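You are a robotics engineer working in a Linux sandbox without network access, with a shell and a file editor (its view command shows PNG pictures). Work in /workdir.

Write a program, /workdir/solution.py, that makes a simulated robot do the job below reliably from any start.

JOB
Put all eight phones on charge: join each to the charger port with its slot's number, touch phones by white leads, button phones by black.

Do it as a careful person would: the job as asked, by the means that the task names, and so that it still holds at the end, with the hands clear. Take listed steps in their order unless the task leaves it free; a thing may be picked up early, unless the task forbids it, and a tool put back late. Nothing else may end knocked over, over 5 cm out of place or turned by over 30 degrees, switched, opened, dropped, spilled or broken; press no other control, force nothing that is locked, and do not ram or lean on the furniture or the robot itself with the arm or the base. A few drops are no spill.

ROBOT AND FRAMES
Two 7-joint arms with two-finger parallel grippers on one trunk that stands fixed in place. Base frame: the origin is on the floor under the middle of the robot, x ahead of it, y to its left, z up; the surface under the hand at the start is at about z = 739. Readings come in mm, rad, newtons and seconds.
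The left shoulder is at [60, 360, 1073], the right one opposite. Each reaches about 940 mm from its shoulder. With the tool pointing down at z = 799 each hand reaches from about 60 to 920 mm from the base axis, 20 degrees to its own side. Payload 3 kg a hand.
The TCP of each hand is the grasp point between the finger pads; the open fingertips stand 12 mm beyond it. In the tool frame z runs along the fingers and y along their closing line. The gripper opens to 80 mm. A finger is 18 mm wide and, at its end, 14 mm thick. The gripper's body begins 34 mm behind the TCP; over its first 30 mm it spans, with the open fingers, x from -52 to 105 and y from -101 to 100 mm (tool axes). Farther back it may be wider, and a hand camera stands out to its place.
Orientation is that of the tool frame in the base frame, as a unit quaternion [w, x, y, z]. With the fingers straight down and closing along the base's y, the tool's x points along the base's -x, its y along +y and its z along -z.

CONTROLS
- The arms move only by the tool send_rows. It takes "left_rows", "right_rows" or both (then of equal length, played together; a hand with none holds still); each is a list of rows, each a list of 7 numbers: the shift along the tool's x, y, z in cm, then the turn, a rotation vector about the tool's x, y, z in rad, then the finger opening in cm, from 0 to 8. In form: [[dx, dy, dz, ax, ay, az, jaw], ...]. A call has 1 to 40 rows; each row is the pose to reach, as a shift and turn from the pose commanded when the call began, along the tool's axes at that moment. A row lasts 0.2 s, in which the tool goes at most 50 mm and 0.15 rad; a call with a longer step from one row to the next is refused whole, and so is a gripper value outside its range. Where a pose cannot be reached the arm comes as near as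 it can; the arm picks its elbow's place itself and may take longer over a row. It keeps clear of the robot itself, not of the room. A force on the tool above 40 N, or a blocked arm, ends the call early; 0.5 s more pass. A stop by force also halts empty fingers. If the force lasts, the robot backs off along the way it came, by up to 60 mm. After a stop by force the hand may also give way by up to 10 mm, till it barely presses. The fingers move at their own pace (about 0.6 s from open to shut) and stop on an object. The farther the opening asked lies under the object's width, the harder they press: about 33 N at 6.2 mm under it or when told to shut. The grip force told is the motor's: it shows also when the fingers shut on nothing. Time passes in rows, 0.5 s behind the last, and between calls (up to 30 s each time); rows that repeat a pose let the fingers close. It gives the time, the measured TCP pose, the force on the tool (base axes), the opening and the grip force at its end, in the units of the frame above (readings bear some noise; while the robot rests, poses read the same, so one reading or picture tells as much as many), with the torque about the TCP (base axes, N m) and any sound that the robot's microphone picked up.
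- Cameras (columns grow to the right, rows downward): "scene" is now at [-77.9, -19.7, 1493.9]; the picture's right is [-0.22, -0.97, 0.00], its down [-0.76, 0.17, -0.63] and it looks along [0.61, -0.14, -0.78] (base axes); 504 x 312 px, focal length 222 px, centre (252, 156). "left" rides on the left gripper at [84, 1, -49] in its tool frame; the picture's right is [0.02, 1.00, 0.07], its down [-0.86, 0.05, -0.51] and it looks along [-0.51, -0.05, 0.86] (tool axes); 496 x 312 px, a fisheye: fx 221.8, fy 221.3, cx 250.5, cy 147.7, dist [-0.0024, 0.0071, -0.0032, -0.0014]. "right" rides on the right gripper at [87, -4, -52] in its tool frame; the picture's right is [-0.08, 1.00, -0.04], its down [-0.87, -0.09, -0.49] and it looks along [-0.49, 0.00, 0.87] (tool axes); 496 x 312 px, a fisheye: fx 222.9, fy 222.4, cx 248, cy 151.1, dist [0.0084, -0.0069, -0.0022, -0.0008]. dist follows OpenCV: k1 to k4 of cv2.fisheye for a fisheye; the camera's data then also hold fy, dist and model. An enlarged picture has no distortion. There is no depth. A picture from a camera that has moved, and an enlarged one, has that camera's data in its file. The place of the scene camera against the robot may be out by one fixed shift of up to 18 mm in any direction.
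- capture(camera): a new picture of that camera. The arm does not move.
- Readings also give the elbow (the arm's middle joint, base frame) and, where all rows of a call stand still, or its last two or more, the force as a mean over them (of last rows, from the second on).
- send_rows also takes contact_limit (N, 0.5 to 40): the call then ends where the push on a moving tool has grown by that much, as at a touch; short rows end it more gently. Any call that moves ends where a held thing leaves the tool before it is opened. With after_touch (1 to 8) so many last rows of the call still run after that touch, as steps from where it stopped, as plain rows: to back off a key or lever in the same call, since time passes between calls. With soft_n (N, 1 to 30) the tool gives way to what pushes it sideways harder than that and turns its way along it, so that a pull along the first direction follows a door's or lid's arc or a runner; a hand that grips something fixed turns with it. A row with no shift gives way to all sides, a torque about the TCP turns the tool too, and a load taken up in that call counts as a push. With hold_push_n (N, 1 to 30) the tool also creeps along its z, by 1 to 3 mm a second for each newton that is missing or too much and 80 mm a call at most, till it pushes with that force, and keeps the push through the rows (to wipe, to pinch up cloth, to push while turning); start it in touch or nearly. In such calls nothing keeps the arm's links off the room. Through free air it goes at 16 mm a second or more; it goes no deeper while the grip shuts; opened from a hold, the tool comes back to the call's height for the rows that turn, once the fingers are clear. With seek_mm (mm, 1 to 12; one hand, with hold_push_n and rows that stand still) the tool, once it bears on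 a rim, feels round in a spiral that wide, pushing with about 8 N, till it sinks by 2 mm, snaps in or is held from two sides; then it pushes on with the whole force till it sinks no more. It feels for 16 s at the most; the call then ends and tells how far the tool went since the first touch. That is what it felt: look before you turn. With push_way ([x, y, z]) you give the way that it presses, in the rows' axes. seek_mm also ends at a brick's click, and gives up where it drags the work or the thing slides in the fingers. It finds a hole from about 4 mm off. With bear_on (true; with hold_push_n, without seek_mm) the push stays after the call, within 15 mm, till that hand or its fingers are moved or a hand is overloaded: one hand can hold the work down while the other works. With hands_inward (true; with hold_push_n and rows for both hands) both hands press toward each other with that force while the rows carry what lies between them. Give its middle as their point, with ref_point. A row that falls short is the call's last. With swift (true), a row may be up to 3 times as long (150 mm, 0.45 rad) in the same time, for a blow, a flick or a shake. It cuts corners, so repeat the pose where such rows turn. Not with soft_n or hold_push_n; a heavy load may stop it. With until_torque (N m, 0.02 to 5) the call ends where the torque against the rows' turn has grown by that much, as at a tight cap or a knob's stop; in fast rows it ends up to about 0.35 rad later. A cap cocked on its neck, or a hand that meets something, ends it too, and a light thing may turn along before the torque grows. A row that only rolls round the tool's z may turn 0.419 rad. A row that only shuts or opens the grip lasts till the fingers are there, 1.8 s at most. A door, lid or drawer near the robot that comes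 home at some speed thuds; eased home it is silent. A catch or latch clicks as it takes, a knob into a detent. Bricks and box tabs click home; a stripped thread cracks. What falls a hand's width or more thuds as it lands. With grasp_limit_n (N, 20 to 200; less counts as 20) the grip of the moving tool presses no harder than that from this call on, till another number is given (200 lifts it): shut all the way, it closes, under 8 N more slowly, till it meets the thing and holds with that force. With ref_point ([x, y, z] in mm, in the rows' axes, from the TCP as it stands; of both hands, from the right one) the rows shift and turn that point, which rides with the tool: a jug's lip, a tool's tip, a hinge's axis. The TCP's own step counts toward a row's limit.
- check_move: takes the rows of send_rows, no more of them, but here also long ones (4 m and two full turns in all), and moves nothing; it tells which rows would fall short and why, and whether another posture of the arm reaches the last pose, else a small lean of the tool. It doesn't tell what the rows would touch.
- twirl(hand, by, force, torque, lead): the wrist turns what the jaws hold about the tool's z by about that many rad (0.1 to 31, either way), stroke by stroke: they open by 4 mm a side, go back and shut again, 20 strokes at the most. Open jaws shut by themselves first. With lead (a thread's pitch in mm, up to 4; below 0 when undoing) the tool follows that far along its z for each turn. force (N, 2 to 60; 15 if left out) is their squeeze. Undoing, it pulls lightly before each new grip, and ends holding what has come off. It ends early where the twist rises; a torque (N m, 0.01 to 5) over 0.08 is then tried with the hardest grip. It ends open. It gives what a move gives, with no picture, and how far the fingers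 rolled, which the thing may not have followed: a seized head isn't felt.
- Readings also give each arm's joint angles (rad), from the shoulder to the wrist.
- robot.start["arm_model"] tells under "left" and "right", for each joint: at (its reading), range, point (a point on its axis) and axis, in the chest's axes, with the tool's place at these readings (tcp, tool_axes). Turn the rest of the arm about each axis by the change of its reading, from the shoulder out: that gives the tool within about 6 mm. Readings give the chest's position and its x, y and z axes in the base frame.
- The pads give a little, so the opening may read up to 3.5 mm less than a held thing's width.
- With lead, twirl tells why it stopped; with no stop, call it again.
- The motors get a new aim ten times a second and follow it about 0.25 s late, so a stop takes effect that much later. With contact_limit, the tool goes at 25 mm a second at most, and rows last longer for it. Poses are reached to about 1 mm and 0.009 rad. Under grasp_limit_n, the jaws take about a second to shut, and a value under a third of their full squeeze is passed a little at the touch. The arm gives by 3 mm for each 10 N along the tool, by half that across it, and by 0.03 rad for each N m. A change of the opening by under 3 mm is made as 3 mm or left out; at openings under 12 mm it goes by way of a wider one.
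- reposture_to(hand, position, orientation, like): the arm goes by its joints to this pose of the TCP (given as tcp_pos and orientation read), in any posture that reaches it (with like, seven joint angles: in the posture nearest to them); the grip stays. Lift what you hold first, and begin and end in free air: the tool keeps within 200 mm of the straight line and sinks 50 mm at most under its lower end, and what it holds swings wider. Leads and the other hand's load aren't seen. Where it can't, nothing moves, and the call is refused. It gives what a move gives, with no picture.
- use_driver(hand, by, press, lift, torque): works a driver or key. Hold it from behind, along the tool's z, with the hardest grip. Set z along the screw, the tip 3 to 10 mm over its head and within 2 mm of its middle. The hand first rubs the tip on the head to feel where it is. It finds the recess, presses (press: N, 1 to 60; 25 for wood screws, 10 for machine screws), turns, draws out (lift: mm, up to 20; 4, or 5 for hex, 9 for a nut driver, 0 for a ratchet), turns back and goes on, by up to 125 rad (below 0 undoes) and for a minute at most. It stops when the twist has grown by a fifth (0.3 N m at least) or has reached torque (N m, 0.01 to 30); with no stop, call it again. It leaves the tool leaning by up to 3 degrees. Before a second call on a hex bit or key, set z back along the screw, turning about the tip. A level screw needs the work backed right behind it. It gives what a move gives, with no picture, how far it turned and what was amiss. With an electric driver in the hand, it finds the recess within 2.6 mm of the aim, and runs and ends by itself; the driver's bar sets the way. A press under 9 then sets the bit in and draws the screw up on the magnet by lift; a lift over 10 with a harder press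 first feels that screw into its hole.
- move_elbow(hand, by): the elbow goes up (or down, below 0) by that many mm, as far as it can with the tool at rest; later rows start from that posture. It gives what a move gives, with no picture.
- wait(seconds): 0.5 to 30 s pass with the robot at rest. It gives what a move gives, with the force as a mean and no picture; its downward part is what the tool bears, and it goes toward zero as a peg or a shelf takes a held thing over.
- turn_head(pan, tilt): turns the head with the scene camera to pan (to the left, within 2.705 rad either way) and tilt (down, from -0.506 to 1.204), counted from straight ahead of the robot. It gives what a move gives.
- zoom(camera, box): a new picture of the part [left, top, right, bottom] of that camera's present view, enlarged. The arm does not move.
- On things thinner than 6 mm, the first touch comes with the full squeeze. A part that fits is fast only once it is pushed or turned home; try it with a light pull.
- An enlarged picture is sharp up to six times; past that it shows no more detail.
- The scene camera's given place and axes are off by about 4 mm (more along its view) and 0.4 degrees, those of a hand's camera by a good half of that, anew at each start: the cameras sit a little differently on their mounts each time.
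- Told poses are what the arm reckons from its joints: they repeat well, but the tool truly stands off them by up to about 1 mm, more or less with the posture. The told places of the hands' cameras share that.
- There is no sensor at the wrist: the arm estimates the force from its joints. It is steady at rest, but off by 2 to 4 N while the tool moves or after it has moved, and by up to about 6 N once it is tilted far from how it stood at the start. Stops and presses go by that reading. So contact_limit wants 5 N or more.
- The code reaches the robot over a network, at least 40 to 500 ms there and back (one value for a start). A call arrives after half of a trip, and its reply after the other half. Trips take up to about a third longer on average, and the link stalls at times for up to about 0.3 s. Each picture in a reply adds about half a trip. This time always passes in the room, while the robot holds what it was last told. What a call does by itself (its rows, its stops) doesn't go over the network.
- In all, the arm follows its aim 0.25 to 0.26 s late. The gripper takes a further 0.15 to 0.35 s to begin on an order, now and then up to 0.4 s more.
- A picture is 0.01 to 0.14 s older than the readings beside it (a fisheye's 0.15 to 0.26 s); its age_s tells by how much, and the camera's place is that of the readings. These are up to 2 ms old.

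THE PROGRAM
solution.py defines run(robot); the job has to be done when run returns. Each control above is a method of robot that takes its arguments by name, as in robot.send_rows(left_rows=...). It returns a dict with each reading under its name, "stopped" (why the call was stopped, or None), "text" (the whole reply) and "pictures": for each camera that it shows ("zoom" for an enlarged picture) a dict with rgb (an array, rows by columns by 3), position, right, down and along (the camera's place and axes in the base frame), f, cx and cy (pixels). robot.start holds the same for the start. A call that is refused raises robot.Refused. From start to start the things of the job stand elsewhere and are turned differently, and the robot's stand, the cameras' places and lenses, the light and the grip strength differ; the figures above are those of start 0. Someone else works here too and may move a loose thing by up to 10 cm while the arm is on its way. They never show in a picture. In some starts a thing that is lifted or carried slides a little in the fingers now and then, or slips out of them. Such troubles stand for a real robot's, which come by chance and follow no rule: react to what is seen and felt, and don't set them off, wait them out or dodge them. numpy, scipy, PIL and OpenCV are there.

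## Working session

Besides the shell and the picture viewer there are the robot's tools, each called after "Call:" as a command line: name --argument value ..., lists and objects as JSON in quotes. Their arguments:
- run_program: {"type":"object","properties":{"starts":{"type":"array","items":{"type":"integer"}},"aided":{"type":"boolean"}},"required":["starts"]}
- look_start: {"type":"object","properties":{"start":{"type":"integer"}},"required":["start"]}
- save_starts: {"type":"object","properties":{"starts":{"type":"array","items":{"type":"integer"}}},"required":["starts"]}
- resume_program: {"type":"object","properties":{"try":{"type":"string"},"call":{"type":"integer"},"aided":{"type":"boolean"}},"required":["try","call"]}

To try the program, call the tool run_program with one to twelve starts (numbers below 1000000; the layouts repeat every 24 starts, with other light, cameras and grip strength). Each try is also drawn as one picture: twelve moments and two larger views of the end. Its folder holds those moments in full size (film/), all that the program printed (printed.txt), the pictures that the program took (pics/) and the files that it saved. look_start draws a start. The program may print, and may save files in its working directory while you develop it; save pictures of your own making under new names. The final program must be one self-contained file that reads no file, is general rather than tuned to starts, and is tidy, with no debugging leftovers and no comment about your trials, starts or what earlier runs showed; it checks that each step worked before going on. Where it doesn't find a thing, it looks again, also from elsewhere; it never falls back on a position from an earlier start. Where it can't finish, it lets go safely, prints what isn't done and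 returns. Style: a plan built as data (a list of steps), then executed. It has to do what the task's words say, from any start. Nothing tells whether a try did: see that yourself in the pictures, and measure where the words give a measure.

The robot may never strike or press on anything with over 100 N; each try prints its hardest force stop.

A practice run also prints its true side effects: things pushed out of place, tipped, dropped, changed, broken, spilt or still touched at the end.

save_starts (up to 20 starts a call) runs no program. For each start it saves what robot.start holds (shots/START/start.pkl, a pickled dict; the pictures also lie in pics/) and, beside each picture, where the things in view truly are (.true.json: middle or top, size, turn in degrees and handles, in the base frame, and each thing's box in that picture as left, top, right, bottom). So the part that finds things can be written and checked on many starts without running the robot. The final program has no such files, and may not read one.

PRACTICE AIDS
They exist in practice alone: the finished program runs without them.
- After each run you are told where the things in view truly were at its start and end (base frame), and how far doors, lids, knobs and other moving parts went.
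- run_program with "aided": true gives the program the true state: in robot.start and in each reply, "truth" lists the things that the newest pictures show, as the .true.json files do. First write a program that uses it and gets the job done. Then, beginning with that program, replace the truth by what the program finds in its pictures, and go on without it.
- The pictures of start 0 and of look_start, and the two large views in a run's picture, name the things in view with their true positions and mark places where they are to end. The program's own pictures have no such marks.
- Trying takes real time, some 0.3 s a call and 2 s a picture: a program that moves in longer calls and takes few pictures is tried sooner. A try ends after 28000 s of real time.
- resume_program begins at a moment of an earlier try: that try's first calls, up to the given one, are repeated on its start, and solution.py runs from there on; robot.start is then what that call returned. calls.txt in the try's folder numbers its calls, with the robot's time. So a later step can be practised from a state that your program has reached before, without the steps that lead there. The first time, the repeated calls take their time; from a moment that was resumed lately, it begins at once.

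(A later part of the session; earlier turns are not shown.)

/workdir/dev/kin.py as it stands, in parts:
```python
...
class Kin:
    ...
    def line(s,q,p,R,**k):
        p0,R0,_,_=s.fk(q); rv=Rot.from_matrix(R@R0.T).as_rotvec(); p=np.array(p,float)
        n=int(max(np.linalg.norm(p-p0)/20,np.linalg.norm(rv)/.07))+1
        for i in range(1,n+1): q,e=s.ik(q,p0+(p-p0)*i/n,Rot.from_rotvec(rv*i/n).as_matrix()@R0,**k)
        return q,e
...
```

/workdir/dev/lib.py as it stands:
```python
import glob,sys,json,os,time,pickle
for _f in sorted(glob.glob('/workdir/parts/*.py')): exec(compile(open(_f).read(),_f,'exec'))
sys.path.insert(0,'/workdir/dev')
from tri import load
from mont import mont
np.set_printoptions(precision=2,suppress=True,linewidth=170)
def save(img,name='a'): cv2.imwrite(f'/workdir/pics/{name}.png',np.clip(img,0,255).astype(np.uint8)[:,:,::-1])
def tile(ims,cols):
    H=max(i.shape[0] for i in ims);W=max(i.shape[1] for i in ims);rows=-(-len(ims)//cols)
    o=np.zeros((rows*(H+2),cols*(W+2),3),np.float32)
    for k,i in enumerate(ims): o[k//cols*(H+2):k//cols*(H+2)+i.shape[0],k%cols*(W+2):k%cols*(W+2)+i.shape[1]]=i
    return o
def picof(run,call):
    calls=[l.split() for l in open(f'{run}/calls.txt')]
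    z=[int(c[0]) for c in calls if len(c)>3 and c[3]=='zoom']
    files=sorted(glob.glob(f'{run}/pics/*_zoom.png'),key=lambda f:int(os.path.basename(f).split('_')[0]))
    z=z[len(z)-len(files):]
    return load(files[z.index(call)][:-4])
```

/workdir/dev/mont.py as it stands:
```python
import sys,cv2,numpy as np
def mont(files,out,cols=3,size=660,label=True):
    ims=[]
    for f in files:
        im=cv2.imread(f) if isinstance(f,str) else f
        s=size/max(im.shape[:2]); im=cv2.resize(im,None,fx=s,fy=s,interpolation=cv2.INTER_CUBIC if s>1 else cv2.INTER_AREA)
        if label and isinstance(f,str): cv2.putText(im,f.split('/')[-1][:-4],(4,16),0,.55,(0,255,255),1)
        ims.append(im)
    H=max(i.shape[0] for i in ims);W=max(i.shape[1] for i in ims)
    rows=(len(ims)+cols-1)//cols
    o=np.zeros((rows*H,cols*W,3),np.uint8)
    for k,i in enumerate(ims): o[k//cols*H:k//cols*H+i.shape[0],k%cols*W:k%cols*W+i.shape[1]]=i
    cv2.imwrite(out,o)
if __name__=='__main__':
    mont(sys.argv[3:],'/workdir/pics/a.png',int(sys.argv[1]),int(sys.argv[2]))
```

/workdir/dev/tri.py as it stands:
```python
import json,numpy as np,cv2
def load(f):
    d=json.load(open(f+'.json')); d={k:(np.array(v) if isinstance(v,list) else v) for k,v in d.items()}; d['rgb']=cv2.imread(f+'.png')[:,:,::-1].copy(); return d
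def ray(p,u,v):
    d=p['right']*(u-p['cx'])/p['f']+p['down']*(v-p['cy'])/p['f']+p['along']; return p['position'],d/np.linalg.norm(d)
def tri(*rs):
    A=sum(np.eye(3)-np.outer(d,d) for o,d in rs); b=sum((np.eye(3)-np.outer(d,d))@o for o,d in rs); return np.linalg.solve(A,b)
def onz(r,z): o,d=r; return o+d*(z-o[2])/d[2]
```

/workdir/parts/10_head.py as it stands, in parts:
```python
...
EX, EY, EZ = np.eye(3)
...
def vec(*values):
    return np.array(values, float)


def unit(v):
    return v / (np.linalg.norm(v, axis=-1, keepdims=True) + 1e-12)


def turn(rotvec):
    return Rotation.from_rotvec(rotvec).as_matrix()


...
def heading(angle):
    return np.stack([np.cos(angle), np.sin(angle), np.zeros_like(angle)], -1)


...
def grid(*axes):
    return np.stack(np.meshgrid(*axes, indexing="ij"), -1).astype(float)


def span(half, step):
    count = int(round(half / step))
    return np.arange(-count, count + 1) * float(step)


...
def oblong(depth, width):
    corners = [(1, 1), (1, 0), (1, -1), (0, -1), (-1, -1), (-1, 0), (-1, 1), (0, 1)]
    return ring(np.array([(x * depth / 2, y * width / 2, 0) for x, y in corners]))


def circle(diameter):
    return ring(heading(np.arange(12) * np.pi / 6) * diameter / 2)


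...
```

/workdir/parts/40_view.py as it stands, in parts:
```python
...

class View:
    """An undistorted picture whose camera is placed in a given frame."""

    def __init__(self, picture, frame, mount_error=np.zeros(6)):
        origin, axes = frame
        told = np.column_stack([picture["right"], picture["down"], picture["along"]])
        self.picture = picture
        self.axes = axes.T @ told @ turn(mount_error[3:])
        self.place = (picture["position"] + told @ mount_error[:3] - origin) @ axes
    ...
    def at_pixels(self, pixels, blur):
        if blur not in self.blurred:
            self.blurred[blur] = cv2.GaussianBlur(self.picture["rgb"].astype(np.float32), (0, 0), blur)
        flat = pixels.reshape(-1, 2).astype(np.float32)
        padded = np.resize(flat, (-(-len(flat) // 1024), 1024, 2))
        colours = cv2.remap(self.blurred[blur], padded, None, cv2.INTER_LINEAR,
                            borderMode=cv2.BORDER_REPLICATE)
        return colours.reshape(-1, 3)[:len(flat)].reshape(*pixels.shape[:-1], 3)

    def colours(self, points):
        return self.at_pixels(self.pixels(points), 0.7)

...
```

View /workdir/pics/a.png

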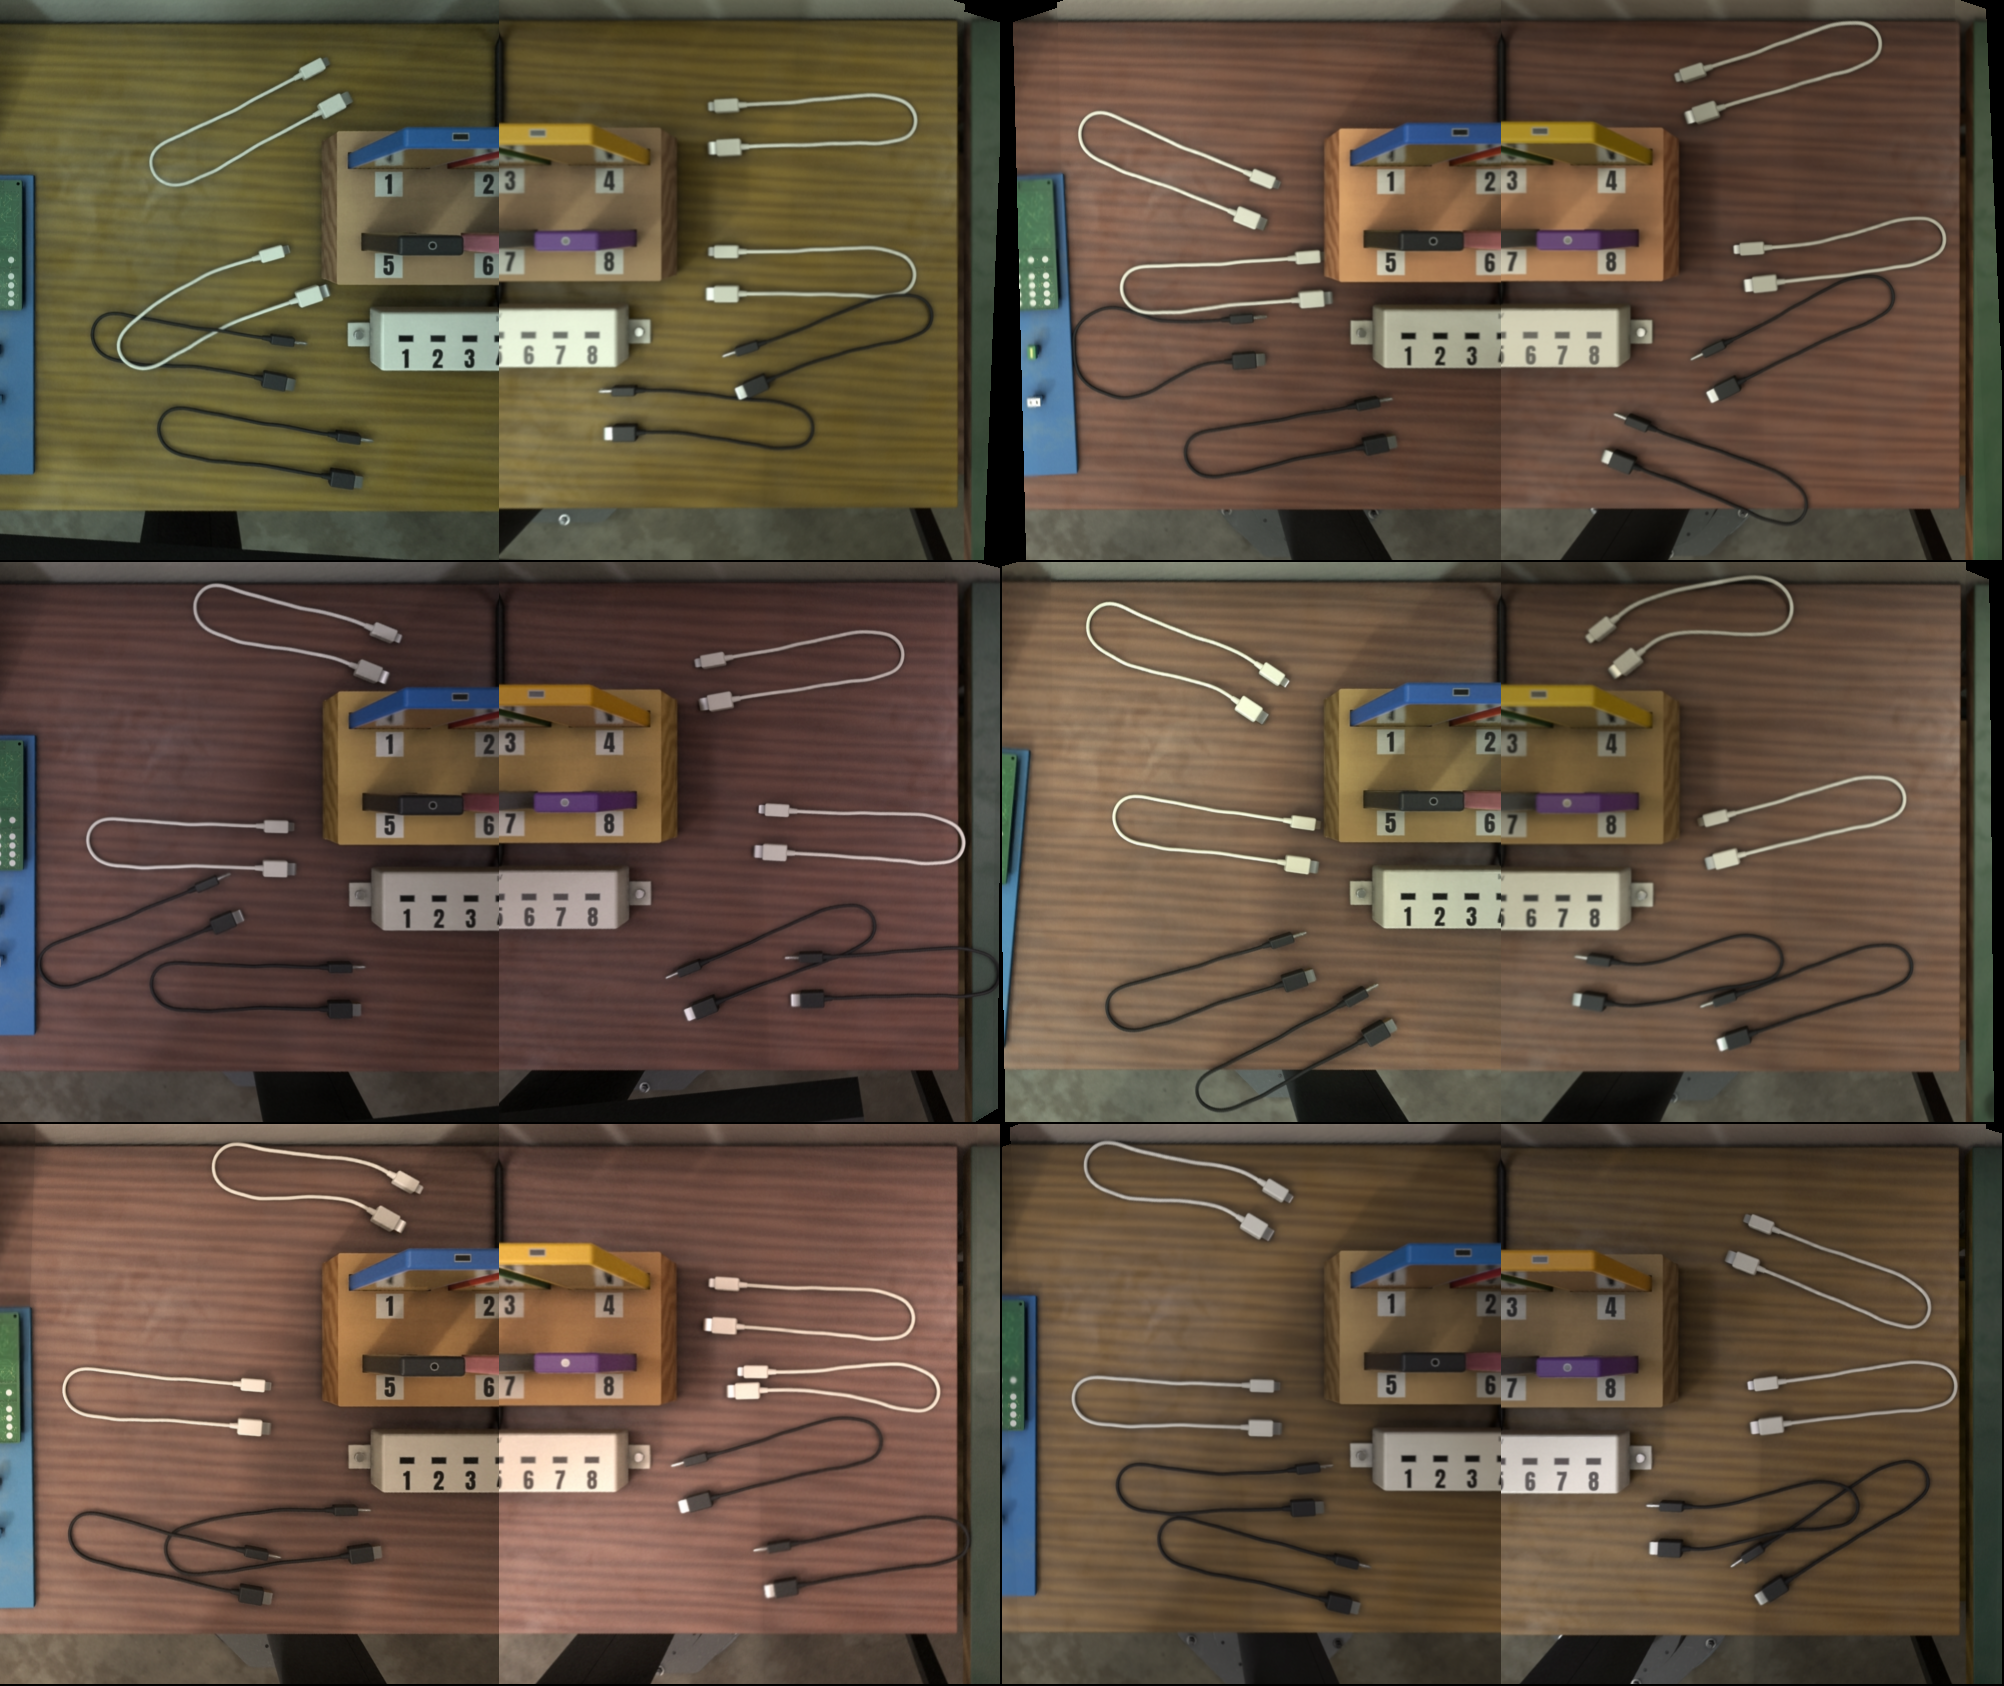

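```bash
cd /workdir && cat > parts/20_model.py <<'EOF'
# ---------------------------------------------------------------- the equipment

BENCH_HEIGHT = 739.0
BENCH_TOP = np.array([[-180, -458], [308, 465]], float)
CHARGER_TOP = 30.0
PORTS = {n: vec(0, 135 - 30 * n, CHARGER_TOP) for n in range(1, 9)}
SOCKETS = {n: vec(164, 220 - 88 * n, 161) if n <= 4 else vec(92, 572 - 88 * n, 127)
           for n in range(1, 9)}

# Boxes (low corner, high corner) that the arms keep out of.
STATION = np.array([
    [[-31, -128, 0], [25, 128, 30]],         # charger
    [[-14, -152, 0], [12, 152, 7]],          # its screws
    [[53, -179, 0], [199, 179, 55]],         # rack
    [[84, -158, 0], [100, 158, 127]],        # button phones
    [[157, -170, 0], [171, 170, 161]],       # touch phones
], float)
FIXTURES = np.concatenate([STATION, [
    [[306, -2000, 0], [900, 2000, 2000]],    # wall
    [[255, -60, 150], [900, 60, 320]],       # wall outlet
    [[-200, 462, 0], [900, 2000, 25]],       # the neighbour's mat
    [[130, 440, 0], [900, 2000, 350]],       # the neighbour's board
    [[-400, -2000, 0], [900, -540, 90]],     # things on the next table
]])

BODY, SLEEVE, CORD = 24.0, 8.0, 365.0


@dataclass(eq=False)
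class Kind:
    """A kind of plug. Its frame lies where the pin leaves the body, with x toward the tip."""
    width: float
    thick: float
    pin_width: float
    pin_thick: float
    pin: float
    rim: np.ndarray


CHARGER_PLUG = Kind(16, 9, 12, 4.5, 9, oblong(5.6, 13.2))
PHONE_PLUGS = {"white": Kind(12, 8, 8.3, 2.6, 6, np.vstack([oblong(3.4, 9), oblong(5.2, 10.8)])),
               "black": Kind(10, 10, 3.5, 0, 14, np.vstack([circle(4.4), circle(6.2)]))}
COLOURS = {n: "white" if n <= 4 else "black" for n in SOCKETS}
LANDMARKS = ([(place, CHARGER_PLUG.rim) for place in PORTS.values()]
             + [(place, PHONE_PLUGS[COLOURS[n]].rim) for n, place in SOCKETS.items()])


@dataclass(eq=False)
class Plug:
    """A plug that lies on the bench."""
    kind: Kind
    colour: str
    place: np.ndarray
    yaw: float
    likeness: float

    def at(self, ahead):
        return self.place + ahead * heading(self.yaw)


EOF
cat > parts/65_chart.py <<'EOF'
# ---------------------------------------------------------------- finding the leads

MAP = grid(np.arange(-230, 330), np.arange(-520, 520), [4])[:, :, 0]


def hidden(points, eye, boxes):
    """Which points have one of the boxes between them and the eye."""
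    result = np.zeros(points.shape[:-1], bool)
    for box in boxes:
        ends = [(corner - points) / (eye - points + 1e-6) for corner in box]
        result |= np.minimum(*ends).max(-1).clip(0) < np.maximum(*ends).min(-1)
    return result


def plug_pattern(kind):
    """A lying plug from above, and the mask of what is certain about it."""
    x, y = np.moveaxis(grid(np.arange(-44, 21), span(13, 1)), -1, 0)
    half = np.select([x > 0, x >= -BODY, x >= -BODY - SLEEVE], [-1, kind.width / 2 + 0.5, 2.8], 1.8)
    pattern = cv2.GaussianBlur(np.clip(half - np.abs(y) + 0.5, 0, 1), (0, 0), 0.9)
    on_pin = (x > 1) & (x < kind.pin + 2) & (np.abs(y) < kind.pin_width / 2 + 1)
    mask = ~on_pin & (x < kind.pin + 7) & (np.abs(y) < np.where(x < -BODY - 6, 7, kind.width / 2 + 6))
    return pattern.astype(np.float32), mask.astype(np.float32)


class Chart:
    """The bench from above, a pixel to the mm, with the leads that stand out from it."""

    def __init__(self, views):
        image, total = np.zeros(MAP.shape), np.zeros(MAP.shape[:2])
        for view in views:
            pixels = view.pixels(MAP)
            weight = np.clip(np.minimum(pixels, view.size - 1 - pixels).min(-1) / 30, 0, 1)
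            weight *= (view.focal / 500) ** 4
            image += view.at_pixels(pixels, 0.7) * weight[..., None]
            total += weight
        self.eye = views[0].place
        self.seen = (total > 0) & ~hidden(MAP, self.eye, STATION + [[-2], [2]])
        self.bench = self.seen & ((MAP[..., :2] > BENCH_TOP[0]) & (MAP[..., :2] < BENCH_TOP[1])).all(-1)
        self.image = image = image / (total[..., None] + 1e-9)
        ground = cv2.medianBlur(image.astype(np.uint8), 45)
        brighter = np.log((image + 8) / (ground + 8.0)).astype(np.float32) * self.seen[..., None]
        self.contrast = {"black": -brighter[..., 0], "white": brighter[..., 1:].mean(-1)}

    def read(self, layer, points):
        index = np.rint(points[..., :2] - MAP[0, 0, :2]).astype(int).clip(0, np.array(layer.shape) - 1)
        return layer[index[..., 0], index[..., 1]]

    def plug_near(self, spot, colour):
        """The plug that matches best around a spot."""
        patch = grid(np.arange(-44, 45), span(19, 1), [0])[:, :, 0]
        patterns = {kind: plug_pattern(kind) for kind in (CHARGER_PLUG, PHONE_PLUGS[colour])}
        found = []
        for yaw in np.radians(np.arange(-180, 180, 4)):
            points = spot + patch @ turn(EZ * yaw).T
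            pixels = (points - MAP[0, 0])[..., 1::-1].astype(np.float32)
            turned = cv2.remap(self.contrast[colour], pixels, None, cv2.INTER_LINEAR).clip(-0.05)
            for kind, (pattern, mask) in patterns.items():
                likeness = cv2.matchTemplate(turned, pattern, cv2.TM_CCOEFF_NORMED, mask=mask)
                likeness = np.nan_to_num(likeness, posinf=0)
                i, j = np.unravel_index(likeness.argmax(), likeness.shape)
                place = vec(*points[i + 44, j + 13, :2], kind.thick / 2)
                found.append(Plug(kind, colour, place, yaw, likeness[i, j]))
        return max(found, key=lambda plug: plug.likeness)

    def plugs(self, colour, least=0.7):
        """The loose plugs of one colour."""
        disc = cv2.getStructuringElement(cv2.MORPH_ELLIPSE, (7, 7))
        thick = cv2.morphologyEx(self.contrast[colour], cv2.MORPH_OPEN, disc)
        thick = cv2.GaussianBlur(thick * self.bench, (0, 0), 4)
        peaks = (thick == cv2.dilate(thick, np.ones((13, 13)))) & (thick > 0.14)
        spots = MAP[peaks][np.argsort(-thick[peaks])[:25]]
        kept = []
        for plug in sorted((self.plug_near(spot, colour) for spot in spots), key=lambda p: -p.likeness):
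            if plug.likeness > least and all(
                    np.linalg.norm(plug.at(-BODY / 2) - other.at(-BODY / 2)) > 9 for other in kept):
                kept.append(plug)
        return kept


EOF
cat >> dev/lib.py <<'EOF'
def px(p,s=1): return (int(round((519-p[1])*s)),int(round((329-p[0])*s)))
def draw(chart,plugs=(),lines=(),layer=None):
    im=np.ascontiguousarray(np.clip((chart.image if layer is None else np.dstack([layer]*3))[::-1,::-1],0,255).astype(np.uint8))
    for l in lines:
        for p in l: cv2.circle(im,px(p),1,(0,255,255),-1)
    for p in plugs:
        c=(255,0,0) if p.kind is CHARGER_PLUG else (0,255,0)
        cv2.line(im,px(p.at(-24)),px(p.at(0)),c,1);cv2.circle(im,px(p.at(p.kind.pin)),2,c,-1)
        cv2.putText(im,f'{p.likeness:.2f}',px(p.place+vec(12,20,0)),0,.4,c,1)
    return im
def charts(s,r='012'):
    run=f'runs/{r}_start{s}';d=pickle.load(open(run+'/frames.pkl','rb'))
    return {n:Chart([View(picof(run,k),d[n][0],d[n][1]) for k in d[n][2]]) for n in d}
EOF
cat > /tmp/t.py <<'EOF'
exec(open('/workdir/dev/lib.py').read())
for s in range(1,13):
    t=time.time();c=charts(s);t1=time.time()
    for n,ch in c.items():
        side=1 if n=='left' else -1
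        print(s,n[0],*[col+': '+' '.join(('C' if p.kind is CHARGER_PLUG else 'p')+f'{p.likeness:.2f}'+(f'({p.place[0]:.0f},{p.place[1]:.0f})' if p.likeness<.85 else '') for p in ch.plugs(col,.55) if p.place[1]*side>-30) for col in ('black','white')])
print(t1-t,time.time()-t1)
EOF
python3 /tmp/t.py
```

```text
1 r black: p0.93 p0.86 p0.85 C0.79(-100,-118) C0.77(-55,-250) p0.73(277,-2) p0.72(-66,-220) p0.70(-60,-174) p0.70(32,-431) p0.69(-117,-281) p0.69(-106,-198) C0.66(36,7) p0.59(12,-137) white: p0.99 C0.97 p0.97 C0.95 p0.71(134,-457)
1 l black: p0.92 p0.90 C0.87 C0.84(-148,146) p0.83(215,2) p0.81(33,124) p0.73(269,2) p0.71(-138,223) p0.71(1,287) p0.69(-96,216) p0.68(-88,263) C0.67(36,-9) p0.67(304,-2) p0.67(-131,278) p0.64(-119,336) p0.59(-1,275) white: C0.98 p0.98 p0.97 C0.96
2 r black: p0.90 p0.88 C0.87 p0.85(215,-3) p0.78(-104,-203) p0.76(58,-186) p0.73(274,-3) p0.71(-95,-337) p0.69(-57,-270) p0.68(-70,-387) p0.65(303,2) p0.64(23,-0) white: p0.96 p0.96 C0.96 C0.94 p0.55(-62,-295)
2 l black: p0.92 p0.91 C0.88 C0.87 p0.83(220,3) p0.76(270,3) p0.75(32,125) C0.73(37,13) p0.72(-134,332) p0.72(-134,278) p0.71(-133,304) p0.70(-127,396) p0.70(-92,280) p0.70(284,3) p0.59(-72,390) white: C0.98 p0.98 C0.98 p0.97
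3 r black: p0.89 p0.86 p0.84(215,-3) C0.83(-61,-219) p0.81(-121,-115) p0.75(58,-186) p0.73(273,-3) p0.73(-115,-199) p0.70(-147,-162) p0.69(-163,-307) p0.69(179,-185) p0.69(289,-4) p0.68(-135,-260) p0.63(24,2) C0.60(-16,-138) p0.58(17,-126) white: p0.97 C0.97 p0.96 C0.95
3 l black: p0.91 p0.89 C0.87 C0.87 p0.82(218,2) p0.75(233,2) p0.75(33,125) p0.75(269,2) C0.70(36,12) p0.69(-125,186) C0.69(157,443) p0.68(4,429) p0.67(-72,372) p0.66(-47,426) C0.65(30,435) p0.64(-147,304) C0.58(120,441) white: p0.99 C0.98 p0.97 C0.97 p0.63(-129,424)
4 r black: C0.89 p0.89 p0.86 C0.82(-58,-302) C0.79(-91,-168) p0.77(-68,-443) p0.76(-115,-443) p0.74(277,-1) p0.73(-65,-355) p0.70(-106,-353) p0.69(-113,-208) p0.67(-109,-384) p0.66(48,-3) p0.62(-8,-347) p0.62(-77,-222) white: p0.98 p0.97 C0.94 p0.91 p0.78(-87,-199) p0.56(-108,-298)
4 l black: C0.93 p0.92 p0.92 C0.88 p0.83(216,1) p0.75(266,1) p0.74(32,124) p0.70(-139,291) C0.69(35,12) p0.69(10,273) p0.68(-142,315) p0.68(280,1) p0.67(304,-3) p0.66(-146,412) p0.59(-41,391) white: p0.99 C0.98 C0.97 p0.96
5 r black: C0.89 p0.85(-80,-181) p0.85(214,-3) C0.80(-118,-197) C0.78(-67,-302) p0.76(59,-186) p0.74(273,-3) p0.66(-61,-372) p0.66(104,-180) p0.65(17,-128) C0.63(38,-13) white: p0.98 C0.98 C0.97 p0.97
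5 l black: p0.90 C0.86 p0.85 p0.84(12,282) C0.83(-115,148) p0.74(269,2) p0.74(33,122) p0.70(-15,350) p0.69(-115,225) p0.69(304,-4) C0.69(36,12) p0.69(-53,331) p0.68(-117,261) p0.66(-60,463) p0.63(-98,441) p0.61(-105,349) white: p0.98 C0.97 p0.96 p0.93
6 r black: p0.84(215,-2) p0.84(-62,-121) p0.84(-96,-240) p0.78(-101,-120) p0.74(270,-2) p0.72(-75,-196) p0.70(-155,-299) p0.70(-116,-189) p0.67(-114,-306) p0.67(-126,-228) p0.63(23,1) p0.61(-146,-263) white: p0.98 p0.98 C0.97 C0.97 p0.81(-173,-457) p0.56(-133,-226)
6 l black: p0.89 p0.85 p0.85(-6,244) C0.84(-93,152) p0.75(-41,251) p0.74(268,3) C0.72(37,13) p0.69(286,3) p0.68(5,316) p0.64(-55,250) C0.62(21,456) C0.60(147,449) white: p0.99 p0.99 C0.98 p0.70(217,97)
7 r black: p0.84(216,-2) p0.83(-80,-97) C0.76(-67,-201) p0.75(233,-2) p0.74(-99,-214) C0.73(-113,-121) p0.71(85,-180) p0.69(-114,-293) p0.68(-54,-137) p0.68(-89,-159) p0.66(-97,-288) p0.66(48,-3) p0.60(-118,-212) white: p0.98 p0.97 C0.96 C0.94
7 l black: p0.89 C0.86 p0.83(214,2) C0.80(-121,288) p0.76(-79,282) p0.74(260,2) p0.72(-66,360) p0.70(-134,461) C0.69(36,-11) p0.68(-157,416) p0.66(282,2) white: C0.98 C0.97 p0.97 p0.97 p0.62(-105,91)
8 r black: p0.87 C0.84(-148,-226) p0.84(215,-3) p0.80(-101,-84) p0.76(-101,-212) p0.76(268,-3) p0.70(-109,-161) p0.69(-122,-306) p0.67(-55,-283) p0.66(-85,-412) p0.65(-71,-147) p0.64(23,0) white: p0.99 C0.97 p0.95 C0.94
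8 l black: p0.90 C0.86 C0.86 p0.84(215,2) C0.80(-133,117) p0.73(271,2) p0.72(-175,282) p0.70(-168,178) p0.69(-67,282) p0.68(-134,203) C0.67(37,12) p0.67(-128,328) p0.62(-123,397) white: C0.98 C0.97 p0.97 p0.97 p0.75(-172,144)
9 r black: p0.86 p0.84(-41,-213) p0.84(-75,-88) p0.78(60,-186) p0.77(-110,-75) p0.75(-71,-193) p0.73(277,-2) p0.71(-94,-163) p0.70(-70,-260) p0.67(-130,-123) p0.63(23,0) white: p0.98 C0.97 p0.97 C0.96 p0.59(-124,-83) p0.58(-74,-179)
9 l black: p0.91 p0.90 C0.84(-147,105) p0.83(215,2) C0.81(-80,163) p0.78(33,125) p0.76(270,2) p0.71(-147,181) C0.70(36,13) p0.69(31,66) p0.68(-105,178) p0.64(-92,360) white: p0.99 C0.99 p0.99 C0.98 p0.62(-150,103) p0.58(-85,161)
10 r black: p0.89 p0.88 p0.85(218,-2) C0.80(-132,-276) p0.80(233,-2) C0.80(-47,-192) p0.72(280,-2) p0.71(-81,-342) p0.67(12,-257) p0.66(24,1) p0.61(18,-128) p0.59(0,-383) white: p0.97 p0.96 C0.95 C0.94 p0.80(-174,-457) p0.55(-138,-277)
10 l black: p0.89 C0.85 C0.84(-96,128) p0.84(214,2) p0.74(269,2) p0.73(-96,232) p0.73(-69,363) C0.70(36,12) p0.69(-83,335) p0.69(-116,368) p0.68(281,1) p0.67(-95,428) C0.66(-126,298) p0.66(303,-2) white: p0.97 C0.97 C0.97 p0.94 p0.82(-106,263)
11 r black: p0.87 p0.84(214,-3) C0.83(-138,-265) C0.79(-91,-159) p0.74(272,-3) p0.72(-96,-252) p0.71(-47,-239) p0.70(-63,-358) p0.70(-40,-340) p0.67(-68,-300) p0.65(303,3) p0.61(47,-4) p0.60(-94,-212) white: p0.98 C0.98 C0.96 p0.96
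11 l black: p0.94 p0.91 C0.90 C0.88 p0.83(218,2) p0.76(33,124) p0.74(269,2) C0.71(36,13) p0.71(-133,225) p0.69(-95,200) p0.69(-60,335) p0.68(-56,257) p0.67(-99,342) white: C0.98 C0.98 p0.98 p0.97
12 r black: p0.85(-35,-200) p0.84(215,-2) p0.84(-74,-138) C0.81(-181,-416) C0.79(-78,-210) p0.75(-111,-134) p0.73(273,-2) p0.70(-59,-311) p0.69(-33,-398) p0.69(-18,-278) p0.66(-26,-244) C0.66(-186,-171) p0.66(-68,-282) p0.65(-51,-346) C0.63(36,6) p0.58(12,-137) white: p0.97 p0.96 C0.94 p0.85(222,-86) p0.82(-171,-456)
12 l black: p0.90 p0.89 C0.86 p0.85(214,5) p0.77(-59,259) p0.76(33,124) p0.76(231,5) p0.71(305,1) C0.70(36,15) p0.69(-14,330) p0.69(282,5) p0.68(32,110) p0.68(-79,269) p0.67(-94,395) C0.66(-58,350) p0.64(-58,312) white: C0.99 p0.98 C0.98 p0.98
1.0786521434783936 20.991642951965332
```

```bash
cd /workdir && cat > /tmp/t.py <<'EOF'
exec(open('/workdir/dev/lib.py').read())
ims=[]
for s,n in ((5,'left'),(6,'right'),(7,'right'),(12,'right'),(9,'right')):
    ch=charts(s)[n]
    sl=np.s_[60:240,600:900] if n=='left' else np.s_[60:240,180:480]
    im=ch.image; L=np.log(im+8)
    g=np.log(cv2.medianBlur(im.astype(np.uint8),45)+8.)
    chroma=(L[...,0]-L[...,2])-(g[...,0]-g[...,2])
    for a in (im*1.5,np.dstack([ch.contrast['black']*200+40]*3),np.dstack([-chroma*300+40]*3)):
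        ims.append(cv2.resize(a[sl][::-1,::-1].astype(np.float32),None,fx=1.8,fy=1.8,interpolation=cv2.INTER_CUBIC))
save(tile(ims,3))
EOF
python3 /tmp/t.py
```

```text
(no output)
```

View /workdir/pics/a.png

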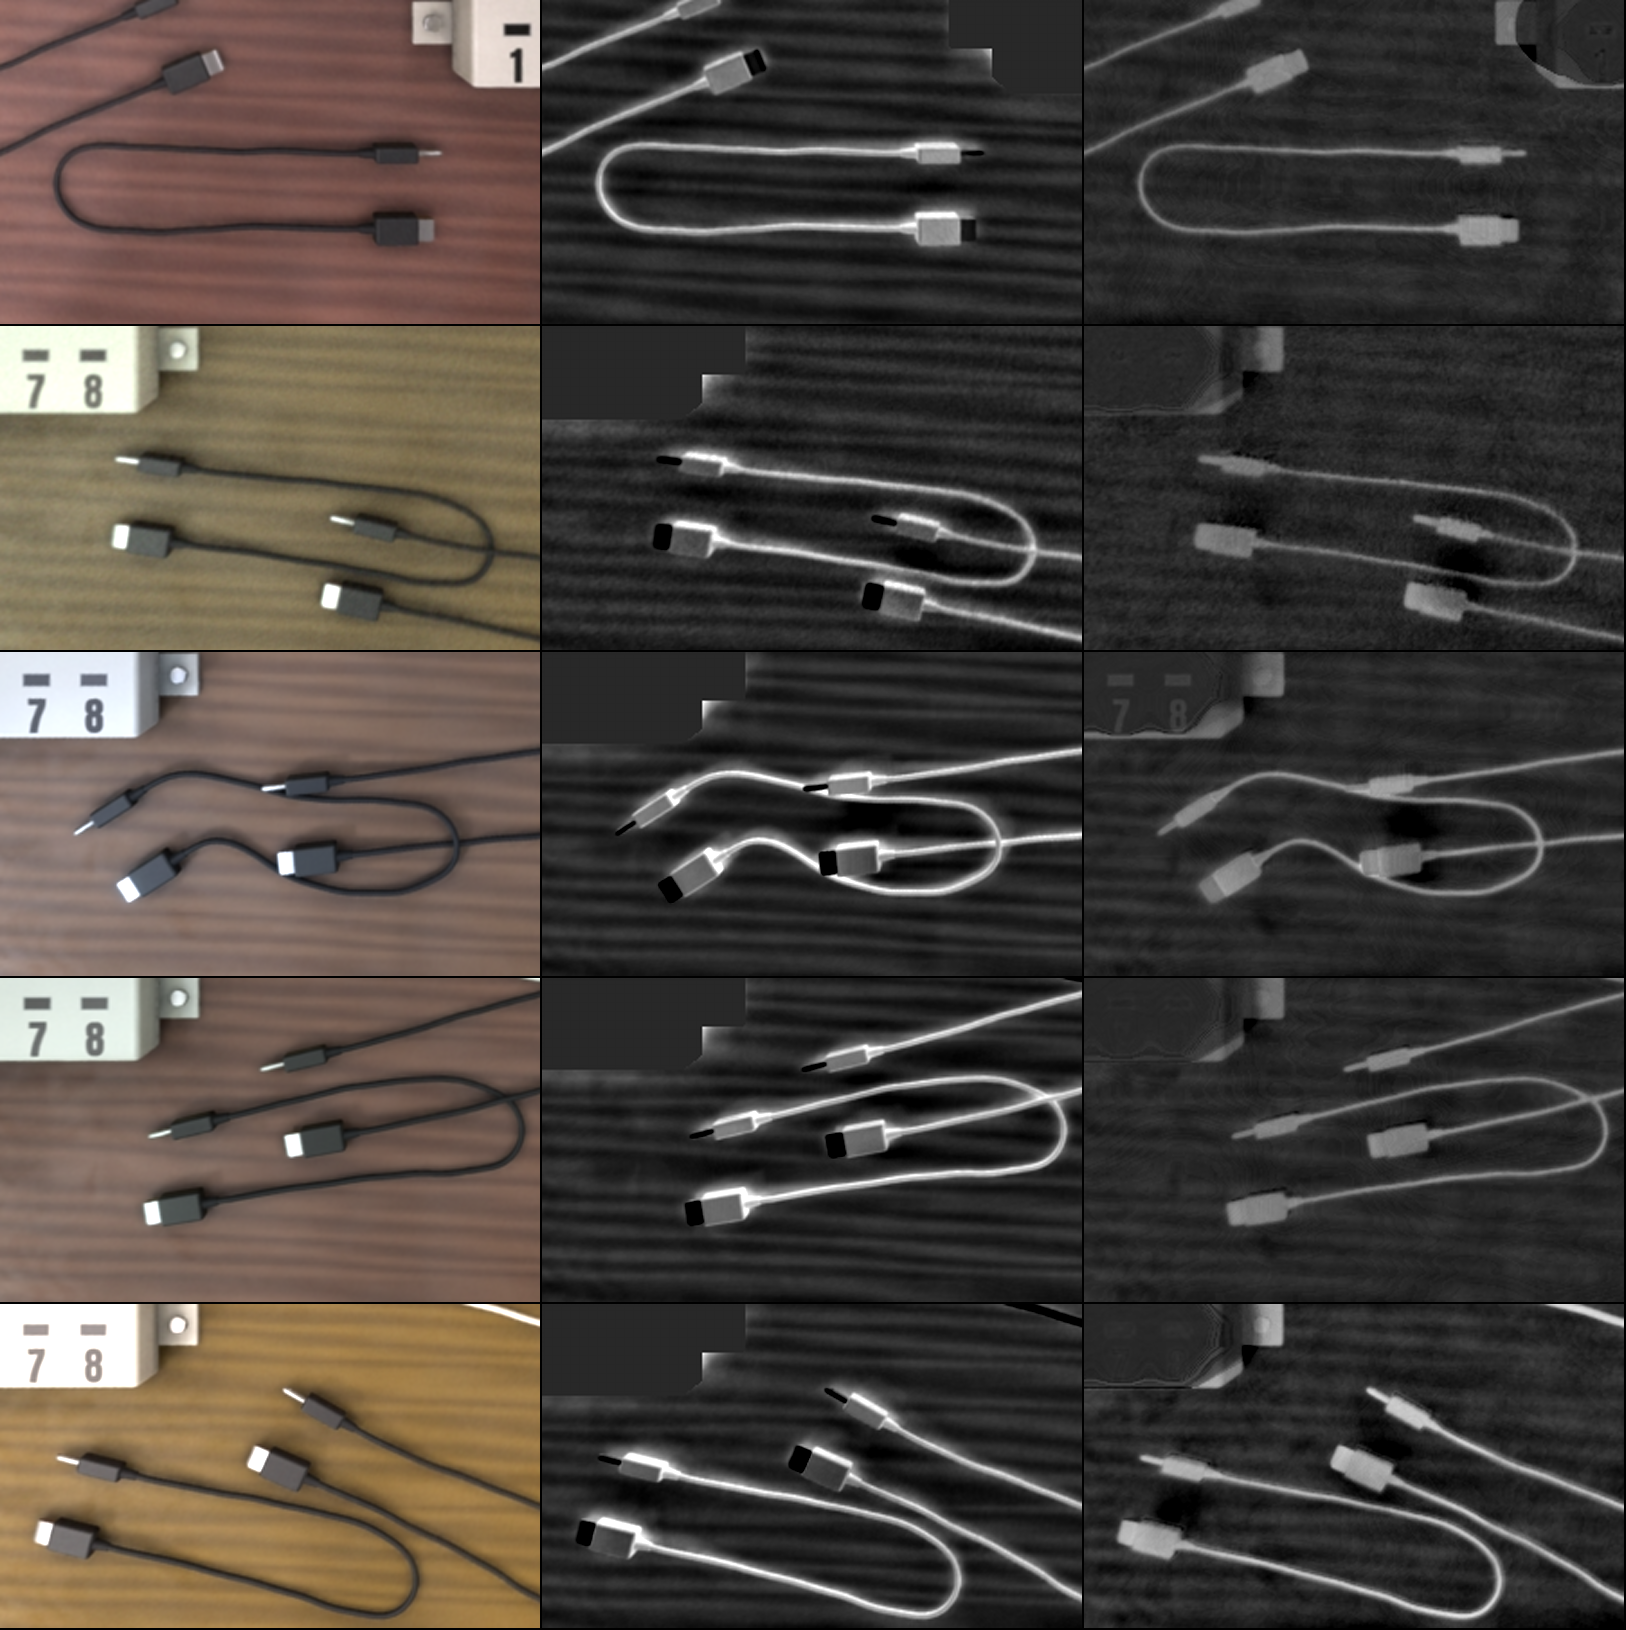

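```bash
cd /workdir && cat > parts/65_chart.py <<'EOF'
# ---------------------------------------------------------------- finding the leads

MAP = grid(np.arange(-230, 330), np.arange(-520, 520), [4])[:, :, 0]


def hidden(points, eye, boxes):
    """Which points have one of the boxes between them and the eye."""
    result = np.zeros(points.shape[:-1], bool)
    for box in boxes:
        ends = [(corner - points) / (eye - points + 1e-6) for corner in box]
        result |= np.minimum(*ends).max(-1).clip(0) < np.maximum(*ends).min(-1)
    return result


def plug_pattern(kind):
    """Points on and around a lying plug, and how much of each it covers."""
    points = grid(np.arange(-46, 23), span(14, 1), [0]).reshape(-1, 3)
    x, y = points[:, 0], np.abs(points[:, 1])
    half = np.select([x > kind.pin, x > 0, x >= -BODY, x >= -BODY - SLEEVE],
                     [-9, kind.pin_width / 2, kind.width / 2 + 0.3, 2.8], 1.7)
    cover = cv2.GaussianBlur(np.clip(half - y + 0.5, 0, 1).reshape(69, 29), (0, 0), 0.9).ravel()
    near = (x < kind.pin + 8) & (y < np.where(x < -BODY - SLEEVE, 7, kind.width / 2 + 5))
    return points[near], cover[near]


class Chart:
    """The bench from above, a pixel to the mm, with the leads that stand out from it."""

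    def __init__(self, views):
        image, total = np.zeros(MAP.shape), np.zeros(MAP.shape[:2])
        for view in views:
            pixels = view.pixels(MAP)
            weight = np.clip(np.minimum(pixels, view.size - 1 - pixels).min(-1) / 30, 0, 1)
            weight *= (view.focal / 500) ** 4
            image += view.at_pixels(pixels, 0.7) * weight[..., None]
            total += weight
        self.eye = views[0].place
        self.seen = (total > 0) & ~hidden(MAP, self.eye, STATION + [[-2], [2]])
        self.bench = self.seen & ((MAP[..., :2] > BENCH_TOP[0]) & (MAP[..., :2] < BENCH_TOP[1])).all(-1)
        self.image = image / (total[..., None] + 1e-9)
        red, green, blue = np.moveaxis(np.log(self.image + 8), -1, 0)
        self.bright = self.standing_out((green + blue) / 2)
        self.dark = self.standing_out(-red)
        self.grey = self.standing_out(blue - red)

    def standing_out(self, layer):
        """A layer less the bare bench around each point."""
        usual = np.median(layer[self.bench])
        coded = np.where(self.bench, np.clip(128 + 110 * (layer - usual), 0, 255),
                         255 * (MAP.sum(-1) % 2))
        ground = (cv2.medianBlur(coded.astype(np.uint8), 51) - 127.5) / 110 + usual
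        return ((layer - ground) * self.seen).astype(np.float32)

    @staticmethod
    def read(layer, points):
        return sample(layer.astype(np.float32, copy=False), (points - MAP[0, 0])[..., 1::-1])

    def plug_near(self, spot, kind, colour):
        """The plug of that kind which matches best around a spot."""
        layer = self.bright if colour == "white" else self.grey
        points, cover = plug_pattern(kind)
        points = points + BODY / 2 * EX
        yaw = 0.0
        for shifts, turns, stride in ((grid(span(8, 2), span(2, 2), [0]), span(180, 10), 3),
                                      (grid(span(2, 1), span(1.5, 0.75), [0]), span(8, 2), 1)):
            shifts, yaws = shifts.reshape(-1, 3), yaw + np.radians(turns)
            across = np.swapaxes(turn(yaws[:, None] * EZ), 1, 2)
            values = self.read(layer, spot + (shifts[:, None] + points[::stride]) @ across[:, None])
            values = values.clip(-0.05)
            likeness = (unit(values - values.mean(-1, keepdims=True))
                        @ unit(cover[::stride] - cover[::stride].mean()))
            i, j = np.unravel_index(likeness.argmax(), likeness.shape)
            spot, yaw = spot + shifts[j] @ across[i], yaws[i]
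        place = vec(*spot[:2], kind.thick / 2) + BODY / 2 * heading(yaw)
        return Plug(kind, colour, place, yaw, likeness[i, j])

    def plugs(self, colour, least=0.75):
        """The loose plugs of one colour."""
        layer, faintest = (self.bright, 0.4) if colour == "white" else (self.grey, 0.1)
        disc = cv2.getStructuringElement(cv2.MORPH_ELLIPSE, (7, 7))
        thick = cv2.GaussianBlur(cv2.morphologyEx(layer * self.bench, cv2.MORPH_OPEN, disc), (0, 0), 6)
        peaks = (thick == cv2.dilate(thick, np.ones((9, 9)))) & (thick > faintest / 2)
        found = [self.plug_near(spot, kind, colour)
                 for spot in MAP[peaks][np.argsort(-thick[peaks])[:40]]
                 for kind in (CHARGER_PLUG, PHONE_PLUGS[colour])]
        kept = []
        for plug in sorted(found, key=lambda plug: -plug.likeness):
            tail = plug.at(np.arange(-45, -10)[:, None])
            is_white = np.median(self.read(self.bright, tail)) > 0.45
            apart = [np.linalg.norm(plug.at(-BODY / 2) - other.at(-BODY / 2)) for other in kept]
            if plug.likeness > least and is_white == (colour == "white") and min(apart, default=99) > 10:
                kept.append(plug)
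        return kept


EOF
python3 - <<'EOF'
s=open('/workdir/parts/40_view.py').read()
a=s.index("        flat = pixels.reshape"); b=s.index("    def colours")
s=s[:a]+"        return sample(self.blurred[blur], pixels)\n\n"+s[b:]
s=s.replace('''class View:''','''def sample(image, pixels):
    """The image's values between its pixels, for columns and rows (..., 2)."""
    flat = pixels.reshape(-1, 2).astype(np.float32)
    padded = np.resize(flat, (-(-len(flat) // 1024), 1024, 2))
    values = cv2.remap(image, padded, None, cv2.INTER_LINEAR, borderMode=cv2.BORDER_REPLICATE)
    return values.reshape(-1, *image.shape[2:])[:len(flat)].reshape(pixels.shape[:-1] + image.shape[2:])


class View:''')
open('/workdir/parts/40_view.py','w').write(s)
EOF
cat > /tmp/t.py <<'EOF'
exec(open('/workdir/dev/lib.py').read())
for s in range(1,13):
    t=time.time();c=charts(s);t1=time.time()
    for n,ch in c.items():
        side=1 if n=='left' else -1
        print(s,n[0],*[col+': '+' '.join(('C' if p.kind is CHARGER_PLUG else 'p')+f'{p.likeness*100:.0f}'+(f'({p.place[0]:.0f},{p.place[1]:.0f})' if p.likeness<.9 else '') for p in ch.plugs(col,.68) if p.place[1]*side>-30) for col in ('black','white')])
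print(t1-t,time.time()-t1)
EOF
python3 /tmp/t.py
```

```text
1 r black: p97 C97 p95 C91 p81(227,-1) p73(-18,-367) white: p99 p99 C97 C97
1 l black: C98 C98 p97 p97 p74(216,-0) p71(-138,224) p71(270,1) p71(-93,238) white: C96 C96 p95 p94
2 r black: C97 C97 p97 p96 p78(228,-1) p73(-57,-274) p70(270,-2) p69(-25,-422) p68(-71,-392) white: p98 C97 p97 C97
2 l black: C98 p98 C98 p96 p73(217,0) p71(-21,277) white: p95 p94 C93 C91
3 r black: C97 p96 C96 p95 p76(228,-1) white: p98 p98 C97 C96
3 l black: C98 C97 p95 p95 p76(15,435) p74(156,444) white: C95 p93 p92 C90
4 r black: C96 C96 p95 p85(-65,-326) p77(227,-0) p69(-21,-299) white: p97 C96 p95 p92
4 l black: C98 C98 p96 p96 p73(215,-1) white: p95 p94 C92 C90(52,267)
5 r black: C97 C97 p95 p88(-67,-300) white: p98 C98 p97 C97
5 l black: C98 C98 p95 p85(1,308) white: p96 C95 p95 p91
6 r black: C96 C95 p95 p93 white: p99 C98 C97 p97
6 l black: C97 p96 p95 C90 p76(145,452) C68(219,122) white: p97 p94 C93 p70(218,102) C69(-15,462)
7 r black: p96 C96 C90(-108,-202) p84(-66,-199) p79(229,-1) p72(-53,-290) white: p98 C96 C96 p91
7 l black: C97 C97 p96 p87(-80,306) white: p95 p94 C92 C91
8 r black: C97 p96 C95 p81(-112,-211) p75(228,-1) p74(216,-1) white: C98 p96 C96 p95
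8 l black: C98 C97 p95 p95 white: C95 p95 C91 p91
9 r black: C97 p97 C97 p95 p79(228,-0) p75(220,-79) p72(-96,-167) p71(-125,-292) p69(-94,-317) white: p98 p97 C97 C97
9 l black: C98 C98 p97 p97 p76(229,1) p74(216,-0) p73(242,1) p69(-149,179) p69(-150,218) white: C97 p96 p95 C95
10 r black: p94 p94 C93 C92 white: p98 p98 C96 C96
10 l black: C97 C97 p93 p82(-103,232) p70(-83,315) white: C97 p94 p94 C91
11 r black: C97 C97 p96 p86(-106,-240) p78(225,-1) p71(-79,-363) p69(268,-1) p69(-40,-339) white: p97 C97 C97 p96
11 l black: C98 C98 p97 p96 p79(151,321) p76(228,1) p75(216,-0) p70(-93,213) p70(-134,226) p69(-67,310) p68(-20,252) white: p94 p93 C91 C91
12 r black: C96 C96 p94 p94 C80(220,-91) white: p96 C96 p91 p83(222,-90)
12 l black: C97 p95 p95 C86(-69,261) white: p95 p94 C92 C92
1.3029229640960693 2.3987107276916504
```

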